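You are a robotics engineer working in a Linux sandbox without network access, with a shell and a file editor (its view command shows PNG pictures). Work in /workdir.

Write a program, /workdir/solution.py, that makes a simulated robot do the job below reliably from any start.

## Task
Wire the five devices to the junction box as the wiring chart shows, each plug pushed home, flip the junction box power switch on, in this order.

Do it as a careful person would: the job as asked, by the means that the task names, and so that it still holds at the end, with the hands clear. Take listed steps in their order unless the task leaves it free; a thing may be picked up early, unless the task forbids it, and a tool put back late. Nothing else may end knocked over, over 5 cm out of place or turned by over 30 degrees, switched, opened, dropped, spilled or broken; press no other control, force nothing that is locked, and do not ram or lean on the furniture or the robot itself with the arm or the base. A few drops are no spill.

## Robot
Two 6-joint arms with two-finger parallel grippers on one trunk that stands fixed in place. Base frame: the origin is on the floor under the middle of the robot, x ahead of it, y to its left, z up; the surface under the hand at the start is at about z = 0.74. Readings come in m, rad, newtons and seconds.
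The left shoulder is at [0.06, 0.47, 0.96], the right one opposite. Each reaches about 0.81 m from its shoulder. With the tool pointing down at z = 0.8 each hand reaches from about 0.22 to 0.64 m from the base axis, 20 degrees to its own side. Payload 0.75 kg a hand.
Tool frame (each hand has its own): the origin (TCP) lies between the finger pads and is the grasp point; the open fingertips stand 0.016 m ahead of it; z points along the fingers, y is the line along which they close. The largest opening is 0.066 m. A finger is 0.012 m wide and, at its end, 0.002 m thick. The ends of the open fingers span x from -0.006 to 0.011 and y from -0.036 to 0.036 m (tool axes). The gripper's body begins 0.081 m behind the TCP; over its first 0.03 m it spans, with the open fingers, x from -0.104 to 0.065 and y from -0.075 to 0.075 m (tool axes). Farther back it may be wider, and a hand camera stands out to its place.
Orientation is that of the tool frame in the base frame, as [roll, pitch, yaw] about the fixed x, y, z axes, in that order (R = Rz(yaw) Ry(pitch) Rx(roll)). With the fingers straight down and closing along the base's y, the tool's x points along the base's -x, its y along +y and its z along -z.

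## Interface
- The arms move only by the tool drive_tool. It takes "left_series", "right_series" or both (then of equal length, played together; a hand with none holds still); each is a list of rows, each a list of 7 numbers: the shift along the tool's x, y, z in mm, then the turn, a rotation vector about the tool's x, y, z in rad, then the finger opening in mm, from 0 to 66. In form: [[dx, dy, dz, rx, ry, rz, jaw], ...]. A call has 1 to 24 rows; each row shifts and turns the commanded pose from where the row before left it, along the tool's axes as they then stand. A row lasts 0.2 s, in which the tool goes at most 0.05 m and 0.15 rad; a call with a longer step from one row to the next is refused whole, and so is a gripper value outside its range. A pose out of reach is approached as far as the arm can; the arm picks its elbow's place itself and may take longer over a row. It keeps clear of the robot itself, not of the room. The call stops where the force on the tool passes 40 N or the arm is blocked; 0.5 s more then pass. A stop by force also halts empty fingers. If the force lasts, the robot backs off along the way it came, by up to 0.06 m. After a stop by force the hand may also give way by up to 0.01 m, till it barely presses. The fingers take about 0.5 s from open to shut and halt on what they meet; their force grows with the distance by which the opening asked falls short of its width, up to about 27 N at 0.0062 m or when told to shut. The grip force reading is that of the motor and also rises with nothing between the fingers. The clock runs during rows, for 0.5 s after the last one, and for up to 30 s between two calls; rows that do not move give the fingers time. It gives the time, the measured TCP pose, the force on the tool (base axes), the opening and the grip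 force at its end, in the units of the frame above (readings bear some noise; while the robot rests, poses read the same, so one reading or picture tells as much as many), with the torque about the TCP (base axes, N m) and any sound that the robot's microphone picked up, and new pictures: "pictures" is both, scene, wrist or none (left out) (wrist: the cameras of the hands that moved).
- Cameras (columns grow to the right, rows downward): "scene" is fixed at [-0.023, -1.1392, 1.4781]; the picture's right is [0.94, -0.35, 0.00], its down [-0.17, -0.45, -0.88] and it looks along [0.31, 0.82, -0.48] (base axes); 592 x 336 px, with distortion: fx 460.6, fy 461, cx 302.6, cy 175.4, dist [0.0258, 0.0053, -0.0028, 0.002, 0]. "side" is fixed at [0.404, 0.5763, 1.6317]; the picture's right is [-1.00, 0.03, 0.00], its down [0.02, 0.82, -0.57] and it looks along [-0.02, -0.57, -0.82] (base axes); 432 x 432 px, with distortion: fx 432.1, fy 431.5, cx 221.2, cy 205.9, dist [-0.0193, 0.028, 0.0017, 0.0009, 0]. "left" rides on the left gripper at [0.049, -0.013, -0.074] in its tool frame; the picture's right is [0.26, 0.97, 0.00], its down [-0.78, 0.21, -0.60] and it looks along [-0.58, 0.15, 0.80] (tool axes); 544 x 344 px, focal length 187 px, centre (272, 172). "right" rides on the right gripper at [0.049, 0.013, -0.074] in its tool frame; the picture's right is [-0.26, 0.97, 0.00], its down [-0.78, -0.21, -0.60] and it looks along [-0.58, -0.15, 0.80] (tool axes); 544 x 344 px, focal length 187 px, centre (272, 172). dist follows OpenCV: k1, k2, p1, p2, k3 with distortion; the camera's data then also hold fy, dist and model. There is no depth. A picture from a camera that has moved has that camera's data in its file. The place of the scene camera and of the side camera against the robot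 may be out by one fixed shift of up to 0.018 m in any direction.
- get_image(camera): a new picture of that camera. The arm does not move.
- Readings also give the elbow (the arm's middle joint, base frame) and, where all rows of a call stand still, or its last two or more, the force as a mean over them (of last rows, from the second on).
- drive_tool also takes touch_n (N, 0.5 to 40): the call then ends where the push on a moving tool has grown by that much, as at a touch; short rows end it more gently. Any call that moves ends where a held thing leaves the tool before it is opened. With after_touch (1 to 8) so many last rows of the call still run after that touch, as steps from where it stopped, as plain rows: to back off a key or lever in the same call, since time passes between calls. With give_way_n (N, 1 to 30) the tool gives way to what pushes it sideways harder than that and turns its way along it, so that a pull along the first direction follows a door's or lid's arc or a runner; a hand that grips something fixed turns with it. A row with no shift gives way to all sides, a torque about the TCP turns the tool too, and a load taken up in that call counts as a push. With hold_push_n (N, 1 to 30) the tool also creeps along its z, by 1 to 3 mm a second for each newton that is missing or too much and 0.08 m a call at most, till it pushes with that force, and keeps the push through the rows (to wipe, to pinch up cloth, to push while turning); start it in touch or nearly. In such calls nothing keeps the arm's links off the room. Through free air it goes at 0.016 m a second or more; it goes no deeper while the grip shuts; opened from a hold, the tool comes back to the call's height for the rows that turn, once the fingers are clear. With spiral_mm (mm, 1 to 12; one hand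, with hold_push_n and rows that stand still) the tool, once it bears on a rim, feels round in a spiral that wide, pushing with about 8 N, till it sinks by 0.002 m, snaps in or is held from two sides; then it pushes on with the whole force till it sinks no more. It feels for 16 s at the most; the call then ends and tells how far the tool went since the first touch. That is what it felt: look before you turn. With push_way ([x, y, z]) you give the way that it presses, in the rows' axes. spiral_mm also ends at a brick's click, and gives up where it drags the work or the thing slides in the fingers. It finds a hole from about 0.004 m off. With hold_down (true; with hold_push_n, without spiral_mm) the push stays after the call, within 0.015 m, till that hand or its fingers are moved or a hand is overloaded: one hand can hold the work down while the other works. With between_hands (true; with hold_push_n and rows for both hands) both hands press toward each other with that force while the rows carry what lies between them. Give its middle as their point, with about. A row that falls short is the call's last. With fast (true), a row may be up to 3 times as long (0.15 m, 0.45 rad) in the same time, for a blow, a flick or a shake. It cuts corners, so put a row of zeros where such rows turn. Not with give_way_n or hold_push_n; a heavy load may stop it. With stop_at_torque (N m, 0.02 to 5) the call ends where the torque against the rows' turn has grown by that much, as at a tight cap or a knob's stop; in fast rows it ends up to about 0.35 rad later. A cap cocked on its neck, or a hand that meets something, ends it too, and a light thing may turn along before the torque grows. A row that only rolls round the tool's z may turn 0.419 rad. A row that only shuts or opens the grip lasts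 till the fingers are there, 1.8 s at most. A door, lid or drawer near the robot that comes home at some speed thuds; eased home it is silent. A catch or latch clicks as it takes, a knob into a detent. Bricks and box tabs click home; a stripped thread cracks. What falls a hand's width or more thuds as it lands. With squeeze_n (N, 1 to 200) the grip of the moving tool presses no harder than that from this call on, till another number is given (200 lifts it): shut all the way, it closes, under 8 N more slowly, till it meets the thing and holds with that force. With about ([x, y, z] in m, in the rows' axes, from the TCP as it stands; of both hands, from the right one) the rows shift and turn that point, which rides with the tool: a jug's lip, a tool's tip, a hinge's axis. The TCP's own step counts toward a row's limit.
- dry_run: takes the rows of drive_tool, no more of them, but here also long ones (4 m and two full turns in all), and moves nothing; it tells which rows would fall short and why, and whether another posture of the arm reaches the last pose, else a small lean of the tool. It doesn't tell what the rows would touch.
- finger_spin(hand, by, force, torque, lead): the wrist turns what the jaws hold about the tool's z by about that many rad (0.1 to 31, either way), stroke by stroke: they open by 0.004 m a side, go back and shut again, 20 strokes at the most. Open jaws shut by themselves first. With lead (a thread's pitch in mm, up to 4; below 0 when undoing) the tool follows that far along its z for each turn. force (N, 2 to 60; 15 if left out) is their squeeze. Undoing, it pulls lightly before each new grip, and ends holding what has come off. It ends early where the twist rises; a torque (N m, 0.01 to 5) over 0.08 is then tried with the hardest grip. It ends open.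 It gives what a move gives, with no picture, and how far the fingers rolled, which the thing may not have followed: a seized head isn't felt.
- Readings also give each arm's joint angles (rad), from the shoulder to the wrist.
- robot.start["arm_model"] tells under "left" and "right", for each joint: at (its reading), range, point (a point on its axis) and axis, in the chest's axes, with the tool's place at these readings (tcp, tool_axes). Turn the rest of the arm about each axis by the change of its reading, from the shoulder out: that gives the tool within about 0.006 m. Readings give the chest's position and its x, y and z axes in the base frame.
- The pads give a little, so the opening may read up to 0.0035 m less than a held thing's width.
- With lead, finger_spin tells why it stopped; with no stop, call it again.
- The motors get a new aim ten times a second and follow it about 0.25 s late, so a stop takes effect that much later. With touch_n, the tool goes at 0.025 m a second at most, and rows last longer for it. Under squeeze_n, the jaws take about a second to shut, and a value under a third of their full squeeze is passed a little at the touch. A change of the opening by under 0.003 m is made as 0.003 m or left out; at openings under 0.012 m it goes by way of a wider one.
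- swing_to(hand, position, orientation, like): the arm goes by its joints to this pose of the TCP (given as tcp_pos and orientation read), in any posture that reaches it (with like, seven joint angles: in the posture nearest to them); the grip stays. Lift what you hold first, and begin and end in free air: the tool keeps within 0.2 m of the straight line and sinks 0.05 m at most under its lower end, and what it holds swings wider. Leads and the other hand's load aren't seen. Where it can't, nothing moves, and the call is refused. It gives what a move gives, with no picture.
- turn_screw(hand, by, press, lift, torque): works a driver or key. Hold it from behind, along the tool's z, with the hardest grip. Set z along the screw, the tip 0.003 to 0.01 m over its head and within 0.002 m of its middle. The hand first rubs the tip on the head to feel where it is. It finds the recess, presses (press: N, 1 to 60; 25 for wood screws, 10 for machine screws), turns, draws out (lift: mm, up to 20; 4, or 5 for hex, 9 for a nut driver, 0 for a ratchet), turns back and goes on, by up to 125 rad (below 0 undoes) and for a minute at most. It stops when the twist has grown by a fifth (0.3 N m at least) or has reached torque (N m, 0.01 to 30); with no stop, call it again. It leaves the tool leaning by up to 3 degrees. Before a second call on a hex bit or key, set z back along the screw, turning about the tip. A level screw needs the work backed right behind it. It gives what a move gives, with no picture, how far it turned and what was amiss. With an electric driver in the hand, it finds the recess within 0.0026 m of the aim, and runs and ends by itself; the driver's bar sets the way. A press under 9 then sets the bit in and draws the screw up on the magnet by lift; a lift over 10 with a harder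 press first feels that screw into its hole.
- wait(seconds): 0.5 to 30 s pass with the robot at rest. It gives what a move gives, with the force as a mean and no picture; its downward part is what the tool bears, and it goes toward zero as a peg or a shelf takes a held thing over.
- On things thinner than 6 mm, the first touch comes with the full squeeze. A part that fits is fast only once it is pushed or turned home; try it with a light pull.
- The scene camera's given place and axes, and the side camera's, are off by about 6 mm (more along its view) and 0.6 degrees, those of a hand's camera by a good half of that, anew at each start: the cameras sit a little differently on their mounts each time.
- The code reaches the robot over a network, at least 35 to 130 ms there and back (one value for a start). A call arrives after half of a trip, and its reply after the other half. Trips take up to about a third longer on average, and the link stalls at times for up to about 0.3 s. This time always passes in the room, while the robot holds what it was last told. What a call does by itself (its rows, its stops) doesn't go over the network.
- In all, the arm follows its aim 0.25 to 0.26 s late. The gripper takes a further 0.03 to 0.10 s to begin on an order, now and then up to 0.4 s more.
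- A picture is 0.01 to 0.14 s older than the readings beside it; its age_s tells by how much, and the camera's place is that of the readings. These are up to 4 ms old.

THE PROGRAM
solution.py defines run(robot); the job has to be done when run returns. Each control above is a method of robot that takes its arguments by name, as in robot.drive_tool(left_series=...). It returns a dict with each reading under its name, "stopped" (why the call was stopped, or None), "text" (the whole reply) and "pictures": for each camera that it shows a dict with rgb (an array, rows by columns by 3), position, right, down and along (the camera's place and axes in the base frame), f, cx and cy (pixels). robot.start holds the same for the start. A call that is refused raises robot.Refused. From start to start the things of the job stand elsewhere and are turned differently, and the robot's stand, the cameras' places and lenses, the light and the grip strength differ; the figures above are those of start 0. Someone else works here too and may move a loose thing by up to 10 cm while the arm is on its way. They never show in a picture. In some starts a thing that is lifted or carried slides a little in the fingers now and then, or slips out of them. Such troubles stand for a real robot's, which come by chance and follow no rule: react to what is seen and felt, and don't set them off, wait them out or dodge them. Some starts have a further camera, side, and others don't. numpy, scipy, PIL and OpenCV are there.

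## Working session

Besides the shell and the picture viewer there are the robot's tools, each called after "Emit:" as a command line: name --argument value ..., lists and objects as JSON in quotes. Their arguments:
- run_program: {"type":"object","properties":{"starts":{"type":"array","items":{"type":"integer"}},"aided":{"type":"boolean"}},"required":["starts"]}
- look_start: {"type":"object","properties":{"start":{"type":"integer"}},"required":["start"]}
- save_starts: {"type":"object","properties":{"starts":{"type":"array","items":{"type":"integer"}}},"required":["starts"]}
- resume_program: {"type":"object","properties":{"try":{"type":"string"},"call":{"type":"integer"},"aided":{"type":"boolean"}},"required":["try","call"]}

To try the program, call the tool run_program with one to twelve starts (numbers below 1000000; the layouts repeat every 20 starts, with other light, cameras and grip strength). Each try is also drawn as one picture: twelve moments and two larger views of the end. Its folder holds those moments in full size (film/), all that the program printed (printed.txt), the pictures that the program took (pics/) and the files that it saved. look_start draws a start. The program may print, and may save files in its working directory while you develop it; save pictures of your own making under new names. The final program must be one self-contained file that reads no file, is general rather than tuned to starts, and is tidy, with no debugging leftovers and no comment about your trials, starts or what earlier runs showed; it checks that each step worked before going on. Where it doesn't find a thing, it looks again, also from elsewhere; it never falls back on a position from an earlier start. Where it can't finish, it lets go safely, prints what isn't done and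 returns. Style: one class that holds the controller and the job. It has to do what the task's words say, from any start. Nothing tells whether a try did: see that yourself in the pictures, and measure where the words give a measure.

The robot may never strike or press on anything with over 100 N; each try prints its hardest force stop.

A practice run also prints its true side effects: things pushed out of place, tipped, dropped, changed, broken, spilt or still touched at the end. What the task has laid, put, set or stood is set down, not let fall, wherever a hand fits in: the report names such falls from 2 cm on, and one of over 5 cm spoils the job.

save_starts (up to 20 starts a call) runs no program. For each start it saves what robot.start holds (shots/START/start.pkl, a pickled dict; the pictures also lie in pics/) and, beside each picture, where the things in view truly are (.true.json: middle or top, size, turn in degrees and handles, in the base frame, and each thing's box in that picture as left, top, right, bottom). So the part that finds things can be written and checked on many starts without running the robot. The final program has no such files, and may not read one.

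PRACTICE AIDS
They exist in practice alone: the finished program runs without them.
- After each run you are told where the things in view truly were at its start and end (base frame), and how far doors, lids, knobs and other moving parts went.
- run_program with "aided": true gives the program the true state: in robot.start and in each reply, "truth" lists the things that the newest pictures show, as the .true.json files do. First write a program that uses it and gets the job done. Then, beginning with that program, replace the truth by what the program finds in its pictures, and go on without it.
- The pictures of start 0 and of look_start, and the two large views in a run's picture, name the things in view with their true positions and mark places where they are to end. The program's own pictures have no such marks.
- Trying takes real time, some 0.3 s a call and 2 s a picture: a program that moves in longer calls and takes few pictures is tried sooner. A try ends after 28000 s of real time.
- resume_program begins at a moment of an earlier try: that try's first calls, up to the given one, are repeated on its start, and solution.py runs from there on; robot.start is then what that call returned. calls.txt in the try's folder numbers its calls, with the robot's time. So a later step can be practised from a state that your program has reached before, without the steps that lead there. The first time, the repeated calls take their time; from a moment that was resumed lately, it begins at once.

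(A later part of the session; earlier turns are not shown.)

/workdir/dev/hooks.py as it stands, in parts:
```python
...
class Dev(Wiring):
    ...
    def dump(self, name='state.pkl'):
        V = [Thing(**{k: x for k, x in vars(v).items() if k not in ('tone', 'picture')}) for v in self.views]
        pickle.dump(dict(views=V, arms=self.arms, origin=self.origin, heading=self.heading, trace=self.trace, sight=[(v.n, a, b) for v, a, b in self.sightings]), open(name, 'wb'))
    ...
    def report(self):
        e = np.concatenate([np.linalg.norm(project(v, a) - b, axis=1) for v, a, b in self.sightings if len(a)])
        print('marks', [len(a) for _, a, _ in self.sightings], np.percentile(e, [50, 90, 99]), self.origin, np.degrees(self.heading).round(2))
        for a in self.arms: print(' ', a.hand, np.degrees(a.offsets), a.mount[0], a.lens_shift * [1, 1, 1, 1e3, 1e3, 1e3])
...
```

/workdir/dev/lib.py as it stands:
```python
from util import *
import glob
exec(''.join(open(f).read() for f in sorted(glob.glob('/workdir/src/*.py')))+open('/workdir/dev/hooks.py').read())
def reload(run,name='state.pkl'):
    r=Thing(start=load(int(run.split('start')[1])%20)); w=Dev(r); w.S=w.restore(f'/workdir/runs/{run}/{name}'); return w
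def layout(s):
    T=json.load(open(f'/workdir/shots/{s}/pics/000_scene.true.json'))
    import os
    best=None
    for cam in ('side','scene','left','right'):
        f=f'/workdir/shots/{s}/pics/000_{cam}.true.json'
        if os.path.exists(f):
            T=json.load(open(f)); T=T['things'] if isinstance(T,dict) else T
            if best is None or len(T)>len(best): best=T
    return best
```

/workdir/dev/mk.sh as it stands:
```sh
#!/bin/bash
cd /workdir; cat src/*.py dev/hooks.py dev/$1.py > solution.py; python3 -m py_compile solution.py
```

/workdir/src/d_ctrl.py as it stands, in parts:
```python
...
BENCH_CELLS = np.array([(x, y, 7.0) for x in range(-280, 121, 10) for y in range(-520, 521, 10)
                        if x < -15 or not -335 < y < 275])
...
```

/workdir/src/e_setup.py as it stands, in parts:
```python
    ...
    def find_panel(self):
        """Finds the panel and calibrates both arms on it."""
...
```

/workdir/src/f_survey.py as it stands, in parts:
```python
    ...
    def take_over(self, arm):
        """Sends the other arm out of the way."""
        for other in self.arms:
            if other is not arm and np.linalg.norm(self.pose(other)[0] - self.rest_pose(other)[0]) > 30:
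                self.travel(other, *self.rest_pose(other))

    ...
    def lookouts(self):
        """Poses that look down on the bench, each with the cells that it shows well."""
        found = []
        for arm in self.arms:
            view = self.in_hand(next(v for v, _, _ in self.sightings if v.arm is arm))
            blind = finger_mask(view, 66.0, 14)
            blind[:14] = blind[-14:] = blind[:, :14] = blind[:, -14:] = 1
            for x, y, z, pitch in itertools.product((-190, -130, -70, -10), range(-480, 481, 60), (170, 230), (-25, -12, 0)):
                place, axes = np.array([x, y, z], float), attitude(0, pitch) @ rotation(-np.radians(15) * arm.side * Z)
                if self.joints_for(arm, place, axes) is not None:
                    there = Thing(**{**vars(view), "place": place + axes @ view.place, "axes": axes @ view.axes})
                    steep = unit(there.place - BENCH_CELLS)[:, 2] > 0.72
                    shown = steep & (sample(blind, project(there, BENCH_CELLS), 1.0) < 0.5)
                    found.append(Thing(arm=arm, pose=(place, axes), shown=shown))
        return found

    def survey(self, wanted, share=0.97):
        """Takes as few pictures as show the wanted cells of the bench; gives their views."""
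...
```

```bash
cd /workdir; sed -i 's/rotation(-np.radians(15) \* arm.side \* Z)/rotation(np.radians(15) * arm.side * Z)/' src/f_survey.py
cat > dev/e14.py <<'E'
def run(robot):
    w = Dev(robot)
    ok = w.find_panel(); print('found', ok); w.report(); w.dump('calib.pkl'); print('calibrated at', w.reply['t'])
    n = len(w.views)
    views = w.survey(np.ones(len(BENCH_CELLS), bool)); print('survey', len(views), w.reply['t'])
    for v in views: print(v.arm.hand, v.place)
    w.take_over(None)
    T = {}
    for cam in ('scene', 'side'):
        try: T[cam] = robot.get_image(camera=cam).get('truth')
        except Exception as e: print(cam, 'none')
    pickle.dump((n, T), open('truth.pkl', 'wb'))
    w.dump()
E
dev/mk.sh e14; cat dev/t3.py
```

```text
from lib import *
w=reload('015_start0'); t=time.time()
for o in ((470,-50),(520,150)):
  w.origin[:2]=o
  for arm in w.arms: arm.q=w.joints_for(arm,*w.rest_pose(arm))
  P=w.lookouts(); print(len(P),time.time()-t)
  left=np.any([p.shown for p in P],0); n=left.sum(); print(n,len(left))
  while left.sum()>0.03*n:
    b=max(P,key=lambda p:(p.shown&left).sum()); left&=~b.shown; print(b.arm.hand,b.pose[0],np.degrees(np.arcsin(b.pose[1][0,2])).round(),b.pose[1]@b.arm.mount[1][:,0],left.sum())
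```

Emit:
run_program --starts '[20,21,22,23,24,25,26,27,28,29]' --aided true

```text
start 20: the program ran to its end; ended at 53 s after 50 calls; force stops 0; side effects: none; picture: runs/016_start20/film.png
truly, at the start (base frame, m): yellow lead middle [0.315, 0.275, 0.743]; yellow plug middle [0.381, 0.366, 0.747], turned -67.0 degrees; yellow plug middle [0.426, 0.26, 0.747], turned -67.0 degrees; black lead middle [0.304, -0.065, 0.745]; black plug middle [0.415, -0.05, 0.748], turned -113.0 degrees; black plug middle [0.375, -0.151, 0.748], turned -110.0 degrees; yellow lead middle [0.304, -0.424, 0.743]; yellow plug middle [0.399, -0.363, 0.747], turned -88.0 degrees; yellow plug middle [0.402, -0.479, 0.747], turned -88.0 degrees; black lead middle [0.239, 0.057, 0.744]; black plug middle [0.348, 0.089, 0.748], turned -106.0 degrees; black plug middle [0.317, -0.026, 0.749], turned -105.0 degrees; yellow lead middle [0.297, -0.05, 0.743]; yellow plug middle [0.382, 0.02, 0.747], turned -83.0 degrees; yellow plug middle [0.404, -0.095, 0.747], turned -84.0 degrees; junction box power switch middle [0.516, -0.09, 0.819], turned to -7.0 degrees (shut -7.0, open 7.0)
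truly, at the end (base frame, m): yellow lead middle [0.315, 0.275, 0.743]; yellow plug middle [0.381, 0.366, 0.747], turned -67.0 degrees; yellow plug middle [0.426, 0.26, 0.747], turned -67.0 degrees; black lead middle [0.304, -0.065, 0.745]; black plug middle [0.415, -0.05, 0.748], turned -113.0 degrees; black plug middle [0.375, -0.151, 0.748], turned -110.0 degrees; yellow lead middle [0.304, -0.424, 0.743]; yellow plug middle [0.399, -0.363, 0.747], turned -88.0 degrees; yellow plug middle [0.402, -0.479, 0.747], turned -88.0 degrees; black lead middle [0.239, 0.057, 0.744]; black plug middle [0.348, 0.089, 0.748], turned -106.0 degrees; black plug middle [0.317, -0.026, 0.749], turned -105.0 degrees; yellow lead middle [0.297, -0.05, 0.743]; yellow plug middle [0.382, 0.02, 0.747], turned -83.0 degrees; yellow plug middle [0.404, -0.095, 0.747], turned -84.0 degrees; junction box power switch middle [0.516, -0.09, 0.819], turned to -7.0 degrees (shut -7.0, open 7.0)
truly, parts that move: junction box power switch turns from -7 (shut) to 7 (open) degrees: -7 at the start, -7 to -7 on the way, -7 at the end
found True
marks [12, 18, 11, 7, 3, 2, 6, 18, 19, 12, 8, 5, 8, 5] [0.3  0.59 1.08] [468.14 -48.24 737.58] 0.58
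  left [-0.86 -0.16  0.56  1.35  0.96 -2.16] [ 45.   -17.29 -77.61] [ 0.07 -0.22 -0.27 -1.3  -1.27  0.79]
  right [ 2.27  0.52 -0.24 -4.91 -0.8   2.44] [ 49.07  16.34 -72.58] [ 0.27  0.23 -0.03  0.15  0.24  0.02]
calibrated at 36.8
survey 6 50.0
right [-147.04 -415.85  318.45]
right [ -47.12 -296.41  310.72]
right [ -87.59 -175.75  316.48]
left [-141.03  356.02  320.54]
left [-41.25 235.56 316.25]
left [-141.92  174.54  319.38]

start 21: the program ran to its end; ended at 56 s after 50 calls; force stops 0; side effects: none; picture: runs/016_start21/film.png
truly, at the start (base frame, m): yellow lead middle [0.331, 0.373, 0.743]; yellow plug middle [0.38, 0.475, 0.747], turned -57.0 degrees; yellow plug middle [0.444, 0.378, 0.747], turned -57.0 degrees; black lead middle [0.306, -0.134, 0.743]; black plug middle [0.391, -0.059, 0.748], turned -80.0 degrees; black plug middle [0.412, -0.173, 0.748], turned -80.0 degrees; yellow lead middle [0.237, -0.226, 0.744]; yellow plug middle [0.319, -0.147, 0.747], turned -76.0 degrees; yellow plug middle [0.344, -0.261, 0.747], turned -77.0 degrees; black lead middle [0.252, 0.249, 0.743]; black plug middle [0.361, 0.277, 0.748], turned -106.0 degrees; black plug middle [0.329, 0.166, 0.748], turned -106.0 degrees; yellow lead middle [0.304, 0.041, 0.743]; yellow plug middle [0.388, 0.116, 0.747], turned -79.0 degrees; yellow plug middle [0.41, 0.002, 0.747], turned -79.0 degrees; junction box power switch middle [0.516, 0.01, 0.819], turned to -7.0 degrees (shut -7.0, open 7.0)
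truly, at the end (base frame, m): yellow lead middle [0.331, 0.373, 0.743]; yellow plug middle [0.38, 0.475, 0.747], turned -57.0 degrees; yellow plug middle [0.444, 0.378, 0.747], turned -57.0 degrees; black lead middle [0.306, -0.134, 0.743]; black plug middle [0.391, -0.059, 0.748], turned -80.0 degrees; black plug middle [0.412, -0.173, 0.748], turned -80.0 degrees; yellow lead middle [0.237, -0.226, 0.744]; yellow plug middle [0.319, -0.147, 0.747], turned -76.0 degrees; yellow plug middle [0.344, -0.261, 0.747], turned -77.0 degrees; black lead middle [0.252, 0.249, 0.743]; black plug middle [0.361, 0.277, 0.748], turned -106.0 degrees; black plug middle [0.329, 0.166, 0.748], turned -106.0 degrees; yellow lead middle [0.304, 0.041, 0.743]; yellow plug middle [0.388, 0.116, 0.747], turned -79.0 degrees; yellow plug middle [0.41, 0.002, 0.747], turned -79.0 degrees; junction box power switch middle [0.516, 0.01, 0.819], turned to -7.0 degrees (shut -7.0, open 7.0)
truly, parts that move: junction box power switch turns from -7 (shut) to 7 (open) degrees: -7 at the start, -7 to -7 on the way, -7 at the end
found True
marks [18, 19, 12, 8, 4, 6, 8, 17, 17, 10, 8, 5, 3, 5] [0.34 0.67 1.3 ] [464.35  46.45 739.35] -0.87
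  left [ 1.96  0.21 -0.17 -3.37 -0.25 -2.23] [ 48.73 -13.61 -68.23] [ 0.   -0.18  0.37  0.42 -1.63  0.8 ]
  right [-0.33  0.11  0.44 -0.47  2.77  0.5 ] [ 49.24  10.85 -73.74] [-0.03  0.34 -0.14  0.76 -1.67 -0.8 ]
calibrated at 37.9
survey 6 53.3
left [-148.52  418.96  313.25]
left [-88.06 239.5  312.63]
left [-181.75   58.9   298.26]
right [ -84.78 -480.47  258.95]
right [-145.74 -241.47  318.25]
right [ -45.95 -181.17  312.81]

start 22: the program ran to its end; ended at 53 s after 50 calls; force stops 0; side effects: none; picture: runs/016_start22/film.png
truly, at the start (base frame, m): yellow lead middle [0.323, 0.299, 0.743]; yellow plug middle [0.423, 0.351, 0.747], turned -93.0 degrees; yellow plug middle [0.416, 0.235, 0.747], turned -93.0 degrees; black lead middle [0.265, -0.144, 0.743]; black plug middle [0.343, -0.062, 0.748], turned -75.0 degrees; black plug middle [0.374, -0.174, 0.748], turned -74.0 degrees; yellow lead middle [0.288, -0.277, 0.743]; yellow plug middle [0.381, -0.214, 0.747], turned -87.0 degrees; yellow plug middle [0.387, -0.33, 0.747], turned -87.0 degrees; black lead middle [0.291, 0.169, 0.744]; black plug middle [0.351, 0.265, 0.748], turned -62.0 degrees; black plug middle [0.404, 0.162, 0.748], turned -63.0 degrees; yellow lead middle [0.301, 0.007, 0.743]; yellow plug middle [0.359, 0.104, 0.747], turned -62.0 degrees; yellow plug middle [0.413, 0.002, 0.747], turned -62.0 degrees; junction box power switch middle [0.516, 0.01, 0.819], turned to -7.0 degrees (shut -7.0, open 7.0)
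truly, at the end (base frame, m): yellow lead middle [0.323, 0.299, 0.743]; yellow plug middle [0.423, 0.351, 0.747], turned -93.0 degrees; yellow plug middle [0.416, 0.235, 0.747], turned -93.0 degrees; black lead middle [0.265, -0.144, 0.743]; black plug middle [0.343, -0.062, 0.748], turned -75.0 degrees; black plug middle [0.374, -0.174, 0.748], turned -74.0 degrees; yellow lead middle [0.288, -0.277, 0.743]; yellow plug middle [0.381, -0.214, 0.747], turned -87.0 degrees; yellow plug middle [0.387, -0.33, 0.747], turned -87.0 degrees; black lead middle [0.291, 0.169, 0.744]; black plug middle [0.351, 0.265, 0.748], turned -62.0 degrees; black plug middle [0.404, 0.162, 0.748], turned -63.0 degrees; yellow lead middle [0.301, 0.007, 0.743]; yellow plug middle [0.359, 0.104, 0.747], turned -62.0 degrees; yellow plug middle [0.413, 0.002, 0.747], turned -62.0 degrees; junction box power switch middle [0.516, 0.01, 0.819], turned to -7.0 degrees (shut -7.0, open 7.0)
truly, parts that move: junction box power switch turns from -7 (shut) to 7 (open) degrees: -7 at the start, -7 to -7 on the way, -7 at the end
found True
marks [18, 19, 12, 8, 5, 2, 6, 16, 19, 10, 8, 5, 3, 5] [0.38 0.63 1.22] [468.23  49.15 738.95] -0.3
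  left [ 0.18 -0.    0.2  -0.15 -0.26  1.23] [ 49.1  -13.35 -74.99] [-0.08 -0.01 -0.16 -1.31 -0.81 -0.13]
  right [-1.15 -0.49  0.93  2.81  0.12  4.66] [ 47.74  11.98 -74.42] [ 0.08 -0.23 -0.35  1.43 -1.99  1.35]
calibrated at 36.2
survey 6 50.8
right [ -84.14 -480.86  259.38]
right [-142.53 -241.28  317.79]
right [ -43.19 -181.52  312.5 ]
left [-145.57  420.34  319.3 ]
left [-84.24 240.05 319.36]
left [-182.3   120.74  306.46]

start 23: the program ran to its end; ended at 57 s after 50 calls; force stops 0; side effects: none; picture: runs/016_start23/film.png
truly, at the start (base frame, m): yellow lead middle [0.25, 0.336, 0.743]; yellow plug middle [0.329, 0.417, 0.747], turned -75.0 degrees; yellow plug middle [0.358, 0.304, 0.747], turned -75.0 degrees; black lead middle [0.305, -0.106, 0.743]; black plug middle [0.41, -0.065, 0.748], turned -100.0 degrees; black plug middle [0.39, -0.18, 0.748], turned -100.0 degrees; yellow lead middle [0.298, -0.251, 0.743]; yellow plug middle [0.411, -0.245, 0.747], turned -118.0 degrees; yellow plug middle [0.356, -0.347, 0.747], turned -118.0 degrees; black lead middle [0.254, 0.134, 0.745]; black plug middle [0.362, 0.177, 0.748], turned -97.0 degrees; black plug middle [0.339, 0.067, 0.749], turned -95.0 degrees; yellow lead middle [0.306, 0.106, 0.743]; yellow plug middle [0.418, 0.121, 0.747], turned -113.0 degrees; yellow plug middle [0.373, 0.014, 0.747], turned -113.0 degrees; junction box power switch middle [0.516, 0.01, 0.819], turned to -7.0 degrees (shut -7.0, open 7.0)
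truly, at the end (base frame, m): yellow lead middle [0.25, 0.336, 0.743]; yellow plug middle [0.329, 0.417, 0.747], turned -75.0 degrees; yellow plug middle [0.358, 0.304, 0.747], turned -75.0 degrees; black lead middle [0.305, -0.106, 0.743]; black plug middle [0.41, -0.065, 0.748], turned -100.0 degrees; black plug middle [0.39, -0.18, 0.748], turned -100.0 degrees; yellow lead middle [0.298, -0.251, 0.743]; yellow plug middle [0.411, -0.245, 0.747], turned -118.0 degrees; yellow plug middle [0.356, -0.347, 0.747], turned -118.0 degrees; black lead middle [0.254, 0.134, 0.745]; black plug middle [0.362, 0.177, 0.748], turned -97.0 degrees; black plug middle [0.339, 0.067, 0.749], turned -95.0 degrees; yellow lead middle [0.306, 0.106, 0.743]; yellow plug middle [0.418, 0.121, 0.747], turned -113.0 degrees; yellow plug middle [0.373, 0.014, 0.747], turned -113.0 degrees; junction box power switch middle [0.516, 0.01, 0.819], turned to -7.0 degrees (shut -7.0, open 7.0)
truly, parts that move: junction box power switch turns from -7 (shut) to 7 (open) degrees: -7 at the start, -7 to -7 on the way, -7 at the end
found True
marks [17, 19, 12, 8, 5, 4, 6, 21, 19, 11, 8, 5, 7, 5] [0.4  0.89 1.03] [472.57  46.42 739.89] -0.34
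  left [-0.11 -0.02 -0.39  1.43 -0.75  2.43] [ 48.42 -14.2  -70.23] [ 0.11 -0.55  0.26  0.17 -0.    0.89]
  right [ 0.39  0.16 -0.02 -1.62 -0.28 -2.95] [ 51.88  14.11 -75.57] [ 0.08  0.12 -0.13 -0.44 -3.21 -0.72]
calibrated at 39.0
survey 6 54.2
left [-146.97  419.21  314.54]
left [-87.54 238.77 315.53]
left [-46.59 119.75 308.36]
right [-148.06 -421.04  321.1 ]
right [ -89.1  -240.62  320.72]
right [-209.53 -119.21  320.98]

start 24: the program ran to its end; ended at 57 s after 50 calls; force stops 0; side effects: none; picture: runs/016_start24/film.png
truly, at the start (base frame, m): yellow lead middle [0.398, 0.369, 0.743]; yellow plug middle [0.462, 0.461, 0.747], turned -66.0 degrees; yellow plug middle [0.51, 0.356, 0.747], turned -66.0 degrees; black lead middle [0.269, -0.047, 0.744]; black plug middle [0.348, 0.034, 0.749], turned -75.0 degrees; black plug middle [0.378, -0.08, 0.748], turned -76.0 degrees; yellow lead middle [0.258, -0.191, 0.743]; yellow plug middle [0.349, -0.124, 0.747], turned -85.0 degrees; yellow plug middle [0.36, -0.239, 0.747], turned -84.0 degrees; black lead middle [0.27, 0.163, 0.744]; black plug middle [0.381, 0.188, 0.748], turned -108.0 degrees; black plug middle [0.344, 0.078, 0.749], turned -109.0 degrees; yellow lead middle [0.324, 0.055, 0.743]; yellow plug middle [0.422, 0.112, 0.747], turned -91.0 degrees; yellow plug middle [0.42, -0.004, 0.747], turned -91.0 degrees; junction box power switch middle [0.516, 0.01, 0.819], turned to -7.0 degrees (shut -7.0, open 7.0)
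truly, at the end (base frame, m): yellow lead middle [0.398, 0.369, 0.743]; yellow plug middle [0.462, 0.461, 0.747], turned -66.0 degrees; yellow plug middle [0.51, 0.356, 0.747], turned -66.0 degrees; black lead middle [0.269, -0.047, 0.744]; black plug middle [0.348, 0.034, 0.749], turned -75.0 degrees; black plug middle [0.378, -0.08, 0.748], turned -76.0 degrees; yellow lead middle [0.258, -0.191, 0.743]; yellow plug middle [0.349, -0.124, 0.747], turned -85.0 degrees; yellow plug middle [0.36, -0.239, 0.747], turned -84.0 degrees; black lead middle [0.27, 0.163, 0.744]; black plug middle [0.381, 0.188, 0.748], turned -108.0 degrees; black plug middle [0.344, 0.078, 0.749], turned -109.0 degrees; yellow lead middle [0.324, 0.055, 0.743]; yellow plug middle [0.422, 0.112, 0.747], turned -91.0 degrees; yellow plug middle [0.42, -0.004, 0.747], turned -91.0 degrees; junction box power switch middle [0.516, 0.01, 0.819], turned to -7.0 degrees (shut -7.0, open 7.0)
truly, parts that move: junction box power switch turns from -7 (shut) to 7 (open) degrees: -7 at the start, -7 to -7 on the way, -7 at the end
found True
marks [18, 19, 13, 8, 3, 2, 6, 20, 15, 10, 8, 5, 6, 7] [0.35 0.67 1.17] [476.11  59.8  740.23] 0.86
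  left [ 0.4  -0.05  0.07 -3.69 -0.23 -0.29] [ 46.31 -11.83 -75.33] [-0.08  0.09  0.51 -1.01  0.62 -0.12]
  right [-0.2  -0.19 -0.1   3.36 -3.32 -0.85] [ 51.59  16.13 -75.43] [-0.22  0.22 -0.23 -0.78 -3.17 -0.89]
calibrated at 37.4
survey 6 53.7
right [-147.19 -478.19  322.04]
right [ -89.29 -177.86  322.92]
right [-125.72 -116.99  307.27]
left [-143.13  419.06  317.84]
left [-99.78  59.8  312.23]
left [-222.34   -0.3   311.91]

start 25: the program ran to its end; ended at 64 s after 52 calls; force stops 0; side effects: none; picture: runs/016_start25/film.png
truly, at the start (base frame, m): yellow lead middle [0.368, 0.471, 0.743]; yellow plug middle [0.417, 0.573, 0.747], turned -56.0 degrees; yellow plug middle [0.481, 0.476, 0.747], turned -56.0 degrees; black lead middle [0.262, 0.054, 0.743]; black plug middle [0.319, 0.151, 0.748], turned -61.0 degrees; black plug middle [0.375, 0.049, 0.748], turned -61.0 degrees; yellow lead middle [0.297, -0.213, 0.743]; yellow plug middle [0.391, -0.15, 0.747], turned -87.0 degrees; yellow plug middle [0.397, -0.265, 0.747], turned -87.0 degrees; black lead middle [0.304, 0.242, 0.745]; black plug middle [0.409, 0.282, 0.748], turned -100.0 degrees; black plug middle [0.389, 0.168, 0.748], turned -100.0 degrees; yellow lead middle [0.277, 0.149, 0.745]; yellow plug middle [0.374, 0.206, 0.747], turned -90.0 degrees; yellow plug middle [0.373, 0.091, 0.747], turned -91.0 degrees; junction box power switch middle [0.516, 0.11, 0.819], turned to -7.0 degrees (shut -7.0, open 7.0)
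truly, at the end (base frame, m): yellow lead middle [0.368, 0.471, 0.743]; yellow plug middle [0.417, 0.573, 0.747], turned -56.0 degrees; yellow plug middle [0.481, 0.476, 0.747], turned -56.0 degrees; black lead middle [0.262, 0.054, 0.743]; black plug middle [0.319, 0.151, 0.748], turned -61.0 degrees; black plug middle [0.375, 0.049, 0.748], turned -61.0 degrees; yellow lead middle [0.297, -0.213, 0.743]; yellow plug middle [0.391, -0.15, 0.747], turned -87.0 degrees; yellow plug middle [0.397, -0.265, 0.747], turned -87.0 degrees; black lead middle [0.304, 0.242, 0.745]; black plug middle [0.409, 0.282, 0.748], turned -100.0 degrees; black plug middle [0.389, 0.168, 0.748], turned -100.0 degrees; yellow lead middle [0.277, 0.149, 0.745]; yellow plug middle [0.374, 0.206, 0.747], turned -90.0 degrees; yellow plug middle [0.373, 0.091, 0.747], turned -91.0 degrees; junction box power switch middle [0.516, 0.11, 0.819], turned to -7.0 degrees (shut -7.0, open 7.0)
truly, parts that move: junction box power switch turns from -7 (shut) to 7 (open) degrees: -7 at the start, -7 to -7 on the way, -7 at the end
found True
marks [16, 19, 11, 7, 3, 2, 7, 20, 17, 12, 8, 4, 4, 9] [0.48 1.58 2.24] [472.43 144.79 741.42] -0.88
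  left [ 0.72  0.01 -0.45 -0.05 -0.96 -0.43] [ 43.19 -11.27 -65.56] [-0.43 -0.02  0.52  0.2  -1.92  0.36]
  right [-0.52  0.25 -0.5  -0.75  2.04 -2.88] [ 47.88  11.6  -68.63] [ 0.33  0.25  0.75 -0.64  0.02 -0.86]
calibrated at 43.5
survey 6 60.5
left [-143.46  419.28  307.62]
left [-142.73  239.88  308.48]
left [-40.89 239.17 302.5 ]
left [-221.34 -120.45  302.68]
right [-146.15 -481.39  312.07]
right [ -86.7  -300.1   311.74]

start 26: the program ran to its end; ended at 58 s after 50 calls; force stops 0; side effects: none; picture: runs/016_start26/film.png
truly, at the start (base frame, m): yellow lead middle [0.334, 0.517, 0.743]; yellow plug middle [0.447, 0.512, 0.747], turned -124.0 degrees; yellow plug middle [0.382, 0.415, 0.747], turned -124.0 degrees; black lead middle [0.287, 0.04, 0.745]; black plug middle [0.381, 0.103, 0.748], turned -86.0 degrees; black plug middle [0.386, -0.012, 0.748], turned -87.0 degrees; yellow lead middle [0.269, -0.154, 0.743]; yellow plug middle [0.368, -0.098, 0.747], turned -92.0 degrees; yellow plug middle [0.364, -0.214, 0.747], turned -92.0 degrees; black lead middle [0.283, 0.284, 0.743]; black plug middle [0.384, 0.335, 0.748], turned -94.0 degrees; black plug middle [0.376, 0.219, 0.748], turned -94.0 degrees; yellow lead middle [0.286, 0.118, 0.743]; yellow plug middle [0.38, 0.181, 0.747], turned -87.0 degrees; yellow plug middle [0.385, 0.065, 0.747], turned -87.0 degrees; junction box power switch middle [0.516, 0.06, 0.819], turned to -7.0 degrees (shut -7.0, open 7.0)
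truly, at the end (base frame, m): yellow lead middle [0.334, 0.517, 0.743]; yellow plug middle [0.447, 0.512, 0.747], turned -124.0 degrees; yellow plug middle [0.382, 0.415, 0.747], turned -124.0 degrees; black lead middle [0.287, 0.04, 0.745]; black plug middle [0.381, 0.103, 0.748], turned -86.0 degrees; black plug middle [0.386, -0.012, 0.748], turned -87.0 degrees; yellow lead middle [0.269, -0.154, 0.743]; yellow plug middle [0.368, -0.098, 0.747], turned -92.0 degrees; yellow plug middle [0.364, -0.214, 0.747], turned -92.0 degrees; black lead middle [0.283, 0.284, 0.743]; black plug middle [0.384, 0.335, 0.748], turned -94.0 degrees; black plug middle [0.376, 0.219, 0.748], turned -94.0 degrees; yellow lead middle [0.286, 0.118, 0.743]; yellow plug middle [0.38, 0.181, 0.747], turned -87.0 degrees; yellow plug middle [0.385, 0.065, 0.747], turned -87.0 degrees; junction box power switch middle [0.516, 0.06, 0.819], turned to -7.0 degrees (shut -7.0, open 7.0)
truly, parts that move: junction box power switch turns from -7 (shut) to 7 (open) degrees: -7 at the start, -7 to -7 on the way, -7 at the end
found True
marks [15, 14, 9, 8, 4, 4, 7, 17, 17, 11, 8, 5, 3, 5] [0.49 1.06 2.4 ] [475.75 102.54 738.77] 0.11
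  left [-1.2   0.13  0.22  1.75 -1.28  2.56] [ 53.93 -17.05 -81.02] [-0.54  0.49  0.4   3.49 -2.26 -1.28]
  right [-1.82 -0.27  0.22  4.89 -1.6  -3.1 ] [ 46.92  12.61 -75.05] [ 0.55 -0.16  0.24  1.17  3.58  0.25]
calibrated at 39.8
survey 6 55.1
right [-123.28 -417.86  304.04]
right [-142.56 -240.93  317.61]
right [-221.54 -119.06  315.51]
left [-147.33  415.8   324.95]
left [-87.44 236.5  325.23]
left [-48.8  176.33 319.41]

start 27: the program ran to its end; ended at 56 s after 50 calls; force stops 0; side effects: none; picture: runs/016_start27/film.png
truly, at the start (base frame, m): yellow lead middle [0.404, 0.443, 0.743]; yellow plug middle [0.464, 0.539, 0.747], turned -63.0 degrees; yellow plug middle [0.517, 0.436, 0.747], turned -63.0 degrees; black lead middle [0.279, 0.107, 0.745]; black plug middle [0.401, 0.093, 0.748], turned -121.0 degrees; black plug middle [0.307, 0.001, 0.748], turned -131.0 degrees; yellow lead middle [0.327, -0.242, 0.743]; yellow plug middle [0.409, -0.165, 0.747], turned -78.0 degrees; yellow plug middle [0.433, -0.278, 0.747], turned -78.0 degrees; black lead middle [0.246, 0.272, 0.743]; black plug middle [0.35, 0.308, 0.748], turned -100.0 degrees; black plug middle [0.334, 0.211, 0.748], turned -93.0 degrees; yellow lead middle [0.29, 0.105, 0.743]; yellow plug middle [0.378, 0.141, 0.747], turned -107.0 degrees; yellow plug middle [0.392, 0.039, 0.747], turned -98.0 degrees; junction box power switch middle [0.516, 0.06, 0.819], turned to -7.0 degrees (shut -7.0, open 7.0)
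truly, at the end (base frame, m): yellow lead middle [0.404, 0.443, 0.743]; yellow plug middle [0.464, 0.539, 0.747], turned -63.0 degrees; yellow plug middle [0.517, 0.436, 0.747], turned -63.0 degrees; black lead middle [0.279, 0.107, 0.745]; black plug middle [0.401, 0.093, 0.748], turned -121.0 degrees; black plug middle [0.307, 0.001, 0.748], turned -131.0 degrees; yellow lead middle [0.327, -0.242, 0.743]; yellow plug middle [0.409, -0.165, 0.747], turned -78.0 degrees; yellow plug middle [0.433, -0.278, 0.747], turned -78.0 degrees; black lead middle [0.246, 0.272, 0.743]; black plug middle [0.35, 0.308, 0.748], turned -100.0 degrees; black plug middle [0.334, 0.211, 0.748], turned -93.0 degrees; yellow lead middle [0.29, 0.105, 0.743]; yellow plug middle [0.378, 0.141, 0.747], turned -107.0 degrees; yellow plug middle [0.392, 0.039, 0.747], turned -98.0 degrees; junction box power switch middle [0.516, 0.06, 0.819], turned to -7.0 degrees (shut -7.0, open 7.0)
truly, parts that move: junction box power switch turns from -7 (shut) to 7 (open) degrees: -7 at the start, -7 to -7 on the way, -7 at the end
found True
marks [16, 19, 11, 8, 4, 3, 7, 20, 19, 11, 10, 5, 12, 9] [0.35 0.67 0.91] [469.12  97.   739.19] -0.3
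  left [ 0.87 -0.02  0.21 -1.33 -0.93  4.96] [ 45.73 -14.06 -66.68] [ 0.09 -0.7   0.07 -0.05 -0.68  0.78]
  right [ 0.28 -0.11  0.28 -1.79  0.47 -0.38] [ 56.63  14.46 -77.99] [ 0.37  0.37  0.28  0.3  -0.52 -0.84]
calibrated at 37.3
survey 6 52.8
left [-105.97  477.77  304.94]
left [-146.17  298.05  311.6 ]
left [-45.56 237.82 304.43]
left [-225.92  -62.72  305.66]
right [-151.33 -421.26  324.92]
right [ -91.38 -239.53  324.48]

start 28: the program ran to its end; ended at 60 s after 50 calls; force stops 0; side effects: none; picture: runs/016_start28/film.png
truly, at the start (base frame, m): yellow lead middle [0.364, 0.491, 0.743]; yellow plug middle [0.476, 0.503, 0.747], turned -115.0 degrees; yellow plug middle [0.427, 0.397, 0.747], turned -115.0 degrees; black lead middle [0.334, 0.009, 0.743]; black plug middle [0.422, 0.079, 0.748], turned -82.0 degrees; black plug middle [0.438, -0.036, 0.748], turned -82.0 degrees; yellow lead middle [0.254, -0.121, 0.74]; yellow plug middle [0.349, -0.061, 0.747], turned -89.0 degrees; yellow plug middle [0.352, -0.177, 0.747], turned -89.0 degrees; black lead middle [0.339, 0.222, 0.743]; black plug middle [0.409, 0.31, 0.748], turned -69.0 degrees; black plug middle [0.45, 0.202, 0.748], turned -69.0 degrees; yellow lead middle [0.363, 0.079, 0.744]; yellow plug middle [0.463, 0.132, 0.747], turned -93.0 degrees; yellow plug middle [0.457, 0.016, 0.747], turned -93.0 degrees; junction box power switch middle [0.566, 0.06, 0.819], turned to -7.0 degrees (shut -7.0, open 7.0)
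truly, at the end (base frame, m): yellow lead middle [0.364, 0.491, 0.743]; yellow plug middle [0.476, 0.503, 0.747], turned -115.0 degrees; yellow plug middle [0.427, 0.397, 0.747], turned -115.0 degrees; black lead middle [0.334, 0.009, 0.743]; black plug middle [0.422, 0.079, 0.748], turned -82.0 degrees; black plug middle [0.438, -0.036, 0.748], turned -82.0 degrees; yellow lead middle [0.254, -0.121, 0.74]; yellow plug middle [0.349, -0.061, 0.747], turned -89.0 degrees; yellow plug middle [0.352, -0.177, 0.747], turned -89.0 degrees; black lead middle [0.339, 0.222, 0.743]; black plug middle [0.409, 0.31, 0.748], turned -69.0 degrees; black plug middle [0.45, 0.202, 0.748], turned -69.0 degrees; yellow lead middle [0.363, 0.079, 0.744]; yellow plug middle [0.463, 0.132, 0.747], turned -93.0 degrees; yellow plug middle [0.457, 0.016, 0.747], turned -93.0 degrees; junction box power switch middle [0.566, 0.06, 0.819], turned to -7.0 degrees (shut -7.0, open 7.0)
truly, parts that move: junction box power switch turns from -7 (shut) to 7 (open) degrees: -7 at the start, -7 to -7 on the way, -7 at the end
found True
marks [20, 19, 12, 8, 4, 6, 6, 21, 17, 12, 6, 2, 3, 9] [0.47 1.07 1.97] [518.63 103.82 742.77] 0.54
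  left [-1.37 -0.66  0.38  2.42  1.19 -2.05] [ 49.99 -13.68 -71.31] [ 0.51 -0.    0.01  2.33 -0.89 -0.03]
  right [ 1.08  0.4  -1.2  -2.47  0.14 -0.08] [ 48.81  10.21 -69.32] [ 0.89  0.25  0.54 -5.48  3.85 -0.15]
calibrated at 40.8
survey 6 56.7
right [-122.39 -423.27  297.95]
right [-148.36 -244.15  313.43]
right [-225.78 -123.71  305.91]
left [-148.11  419.67  317.06]
left [-86.96 237.42 317.3 ]
left [-46.32 179.35 310.08]

start 29: the program ran to its end; ended at 54 s after 50 calls; force stops 0; side effects: none; picture: runs/016_start29/film.png
truly, at the start (base frame, m): yellow lead middle [0.328, 0.357, 0.743]; yellow plug middle [0.441, 0.364, 0.747], turned -118.0 degrees; yellow plug middle [0.387, 0.261, 0.747], turned -118.0 degrees; black lead middle [0.25, -0.155, 0.745]; black plug middle [0.35, -0.101, 0.748], turned -92.0 degrees; black plug middle [0.343, -0.219, 0.749], turned -93.0 degrees; yellow lead middle [0.317, -0.225, 0.743]; yellow plug middle [0.422, -0.182, 0.747], turned -99.0 degrees; yellow plug middle [0.404, -0.297, 0.747], turned -99.0 degrees; black lead middle [0.294, 0.082, 0.743]; black plug middle [0.405, 0.101, 0.748], turned -111.0 degrees; black plug middle [0.363, -0.007, 0.748], turned -111.0 degrees; yellow lead middle [0.294, -0.014, 0.745]; yellow plug middle [0.389, 0.047, 0.747], turned -88.0 degrees; yellow plug middle [0.392, -0.069, 0.747], turned -88.0 degrees; junction box power switch middle [0.516, -0.04, 0.819], turned to -7.0 degrees (shut -7.0, open 7.0)
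truly, at the end (base frame, m): yellow lead middle [0.328, 0.357, 0.743]; yellow plug middle [0.441, 0.364, 0.747], turned -118.0 degrees; yellow plug middle [0.387, 0.261, 0.747], turned -118.0 degrees; black lead middle [0.25, -0.155, 0.745]; black plug middle [0.35, -0.101, 0.748], turned -92.0 degrees; black plug middle [0.343, -0.219, 0.749], turned -93.0 degrees; yellow lead middle [0.317, -0.225, 0.743]; yellow plug middle [0.422, -0.182, 0.747], turned -99.0 degrees; yellow plug middle [0.404, -0.297, 0.747], turned -99.0 degrees; black lead middle [0.294, 0.082, 0.743]; black plug middle [0.405, 0.101, 0.748], turned -111.0 degrees; black plug middle [0.363, -0.007, 0.748], turned -111.0 degrees; yellow lead middle [0.294, -0.014, 0.745]; yellow plug middle [0.389, 0.047, 0.747], turned -88.0 degrees; yellow plug middle [0.392, -0.069, 0.747], turned -88.0 degrees; junction box power switch middle [0.516, -0.04, 0.819], turned to -7.0 degrees (shut -7.0, open 7.0)
truly, parts that move: junction box power switch turns from -7 (shut) to 7 (open) degrees: -7 at the start, -7 to -7 on the way, -7 at the end
found True
marks [19, 19, 11, 8, 5, 5, 6, 20, 19, 10, 8, 5, 3, 5] [0.28 0.55 0.88] [469.43  -3.57 741.57] -0.34
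  left [-0.22 -0.43  0.26  1.47 -0.62 -2.62] [ 50.17 -15.58 -74.46] [ 0.03 -0.1  -0.18  0.39 -2.92  0.66]
  right [-0.21 -0.39  0.19  0.05  0.94 -1.09] [ 48.45  12.41 -73.33] [-0.36 -0.22  0.31 -0.04 -0.72  0.14]
calibrated at 36.7
survey 6 51.2
right [ -85.53 -479.93  257.82]
right [-145.7  -239.67  317.03]
right [ -44.24 -181.02  309.45]
left [-147.44  417.7   320.43]
left [-88.35 236.96 318.  ]
left [-186.14  116.47  305.97]
```

```bash
cd /workdir; sed -i '/for v in views: print/d' dev/e14.py; dev/mk.sh e14; ls runs/016_start20 runs/016_start20/pics | head -50
```

```text
runs/016_start20:
calib.pkl
calls.txt
film
film.png
pics
printed.txt
solution.py
state.pkl
truth.pkl

runs/016_start20/pics:
000_left.json
000_left.png
000_right.json
000_right.png
000_scene.json
000_scene.png
000_side.json
000_side.png
003_left.json
003_left.png
006_left.json
006_left.png
008_left.json
008_left.png
010_left.json
010_left.png
013_left.json
013_left.png
015_left.json
015_left.png
017_left.json
017_left.png
020_left.json
020_left.png
022_right.json
022_right.png
025_right.json
025_right.png
027_right.json
027_right.png
029_right.json
029_right.png
032_right.json
032_right.png
034_right.json
034_right.png
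036_right.json
036_right.png
```

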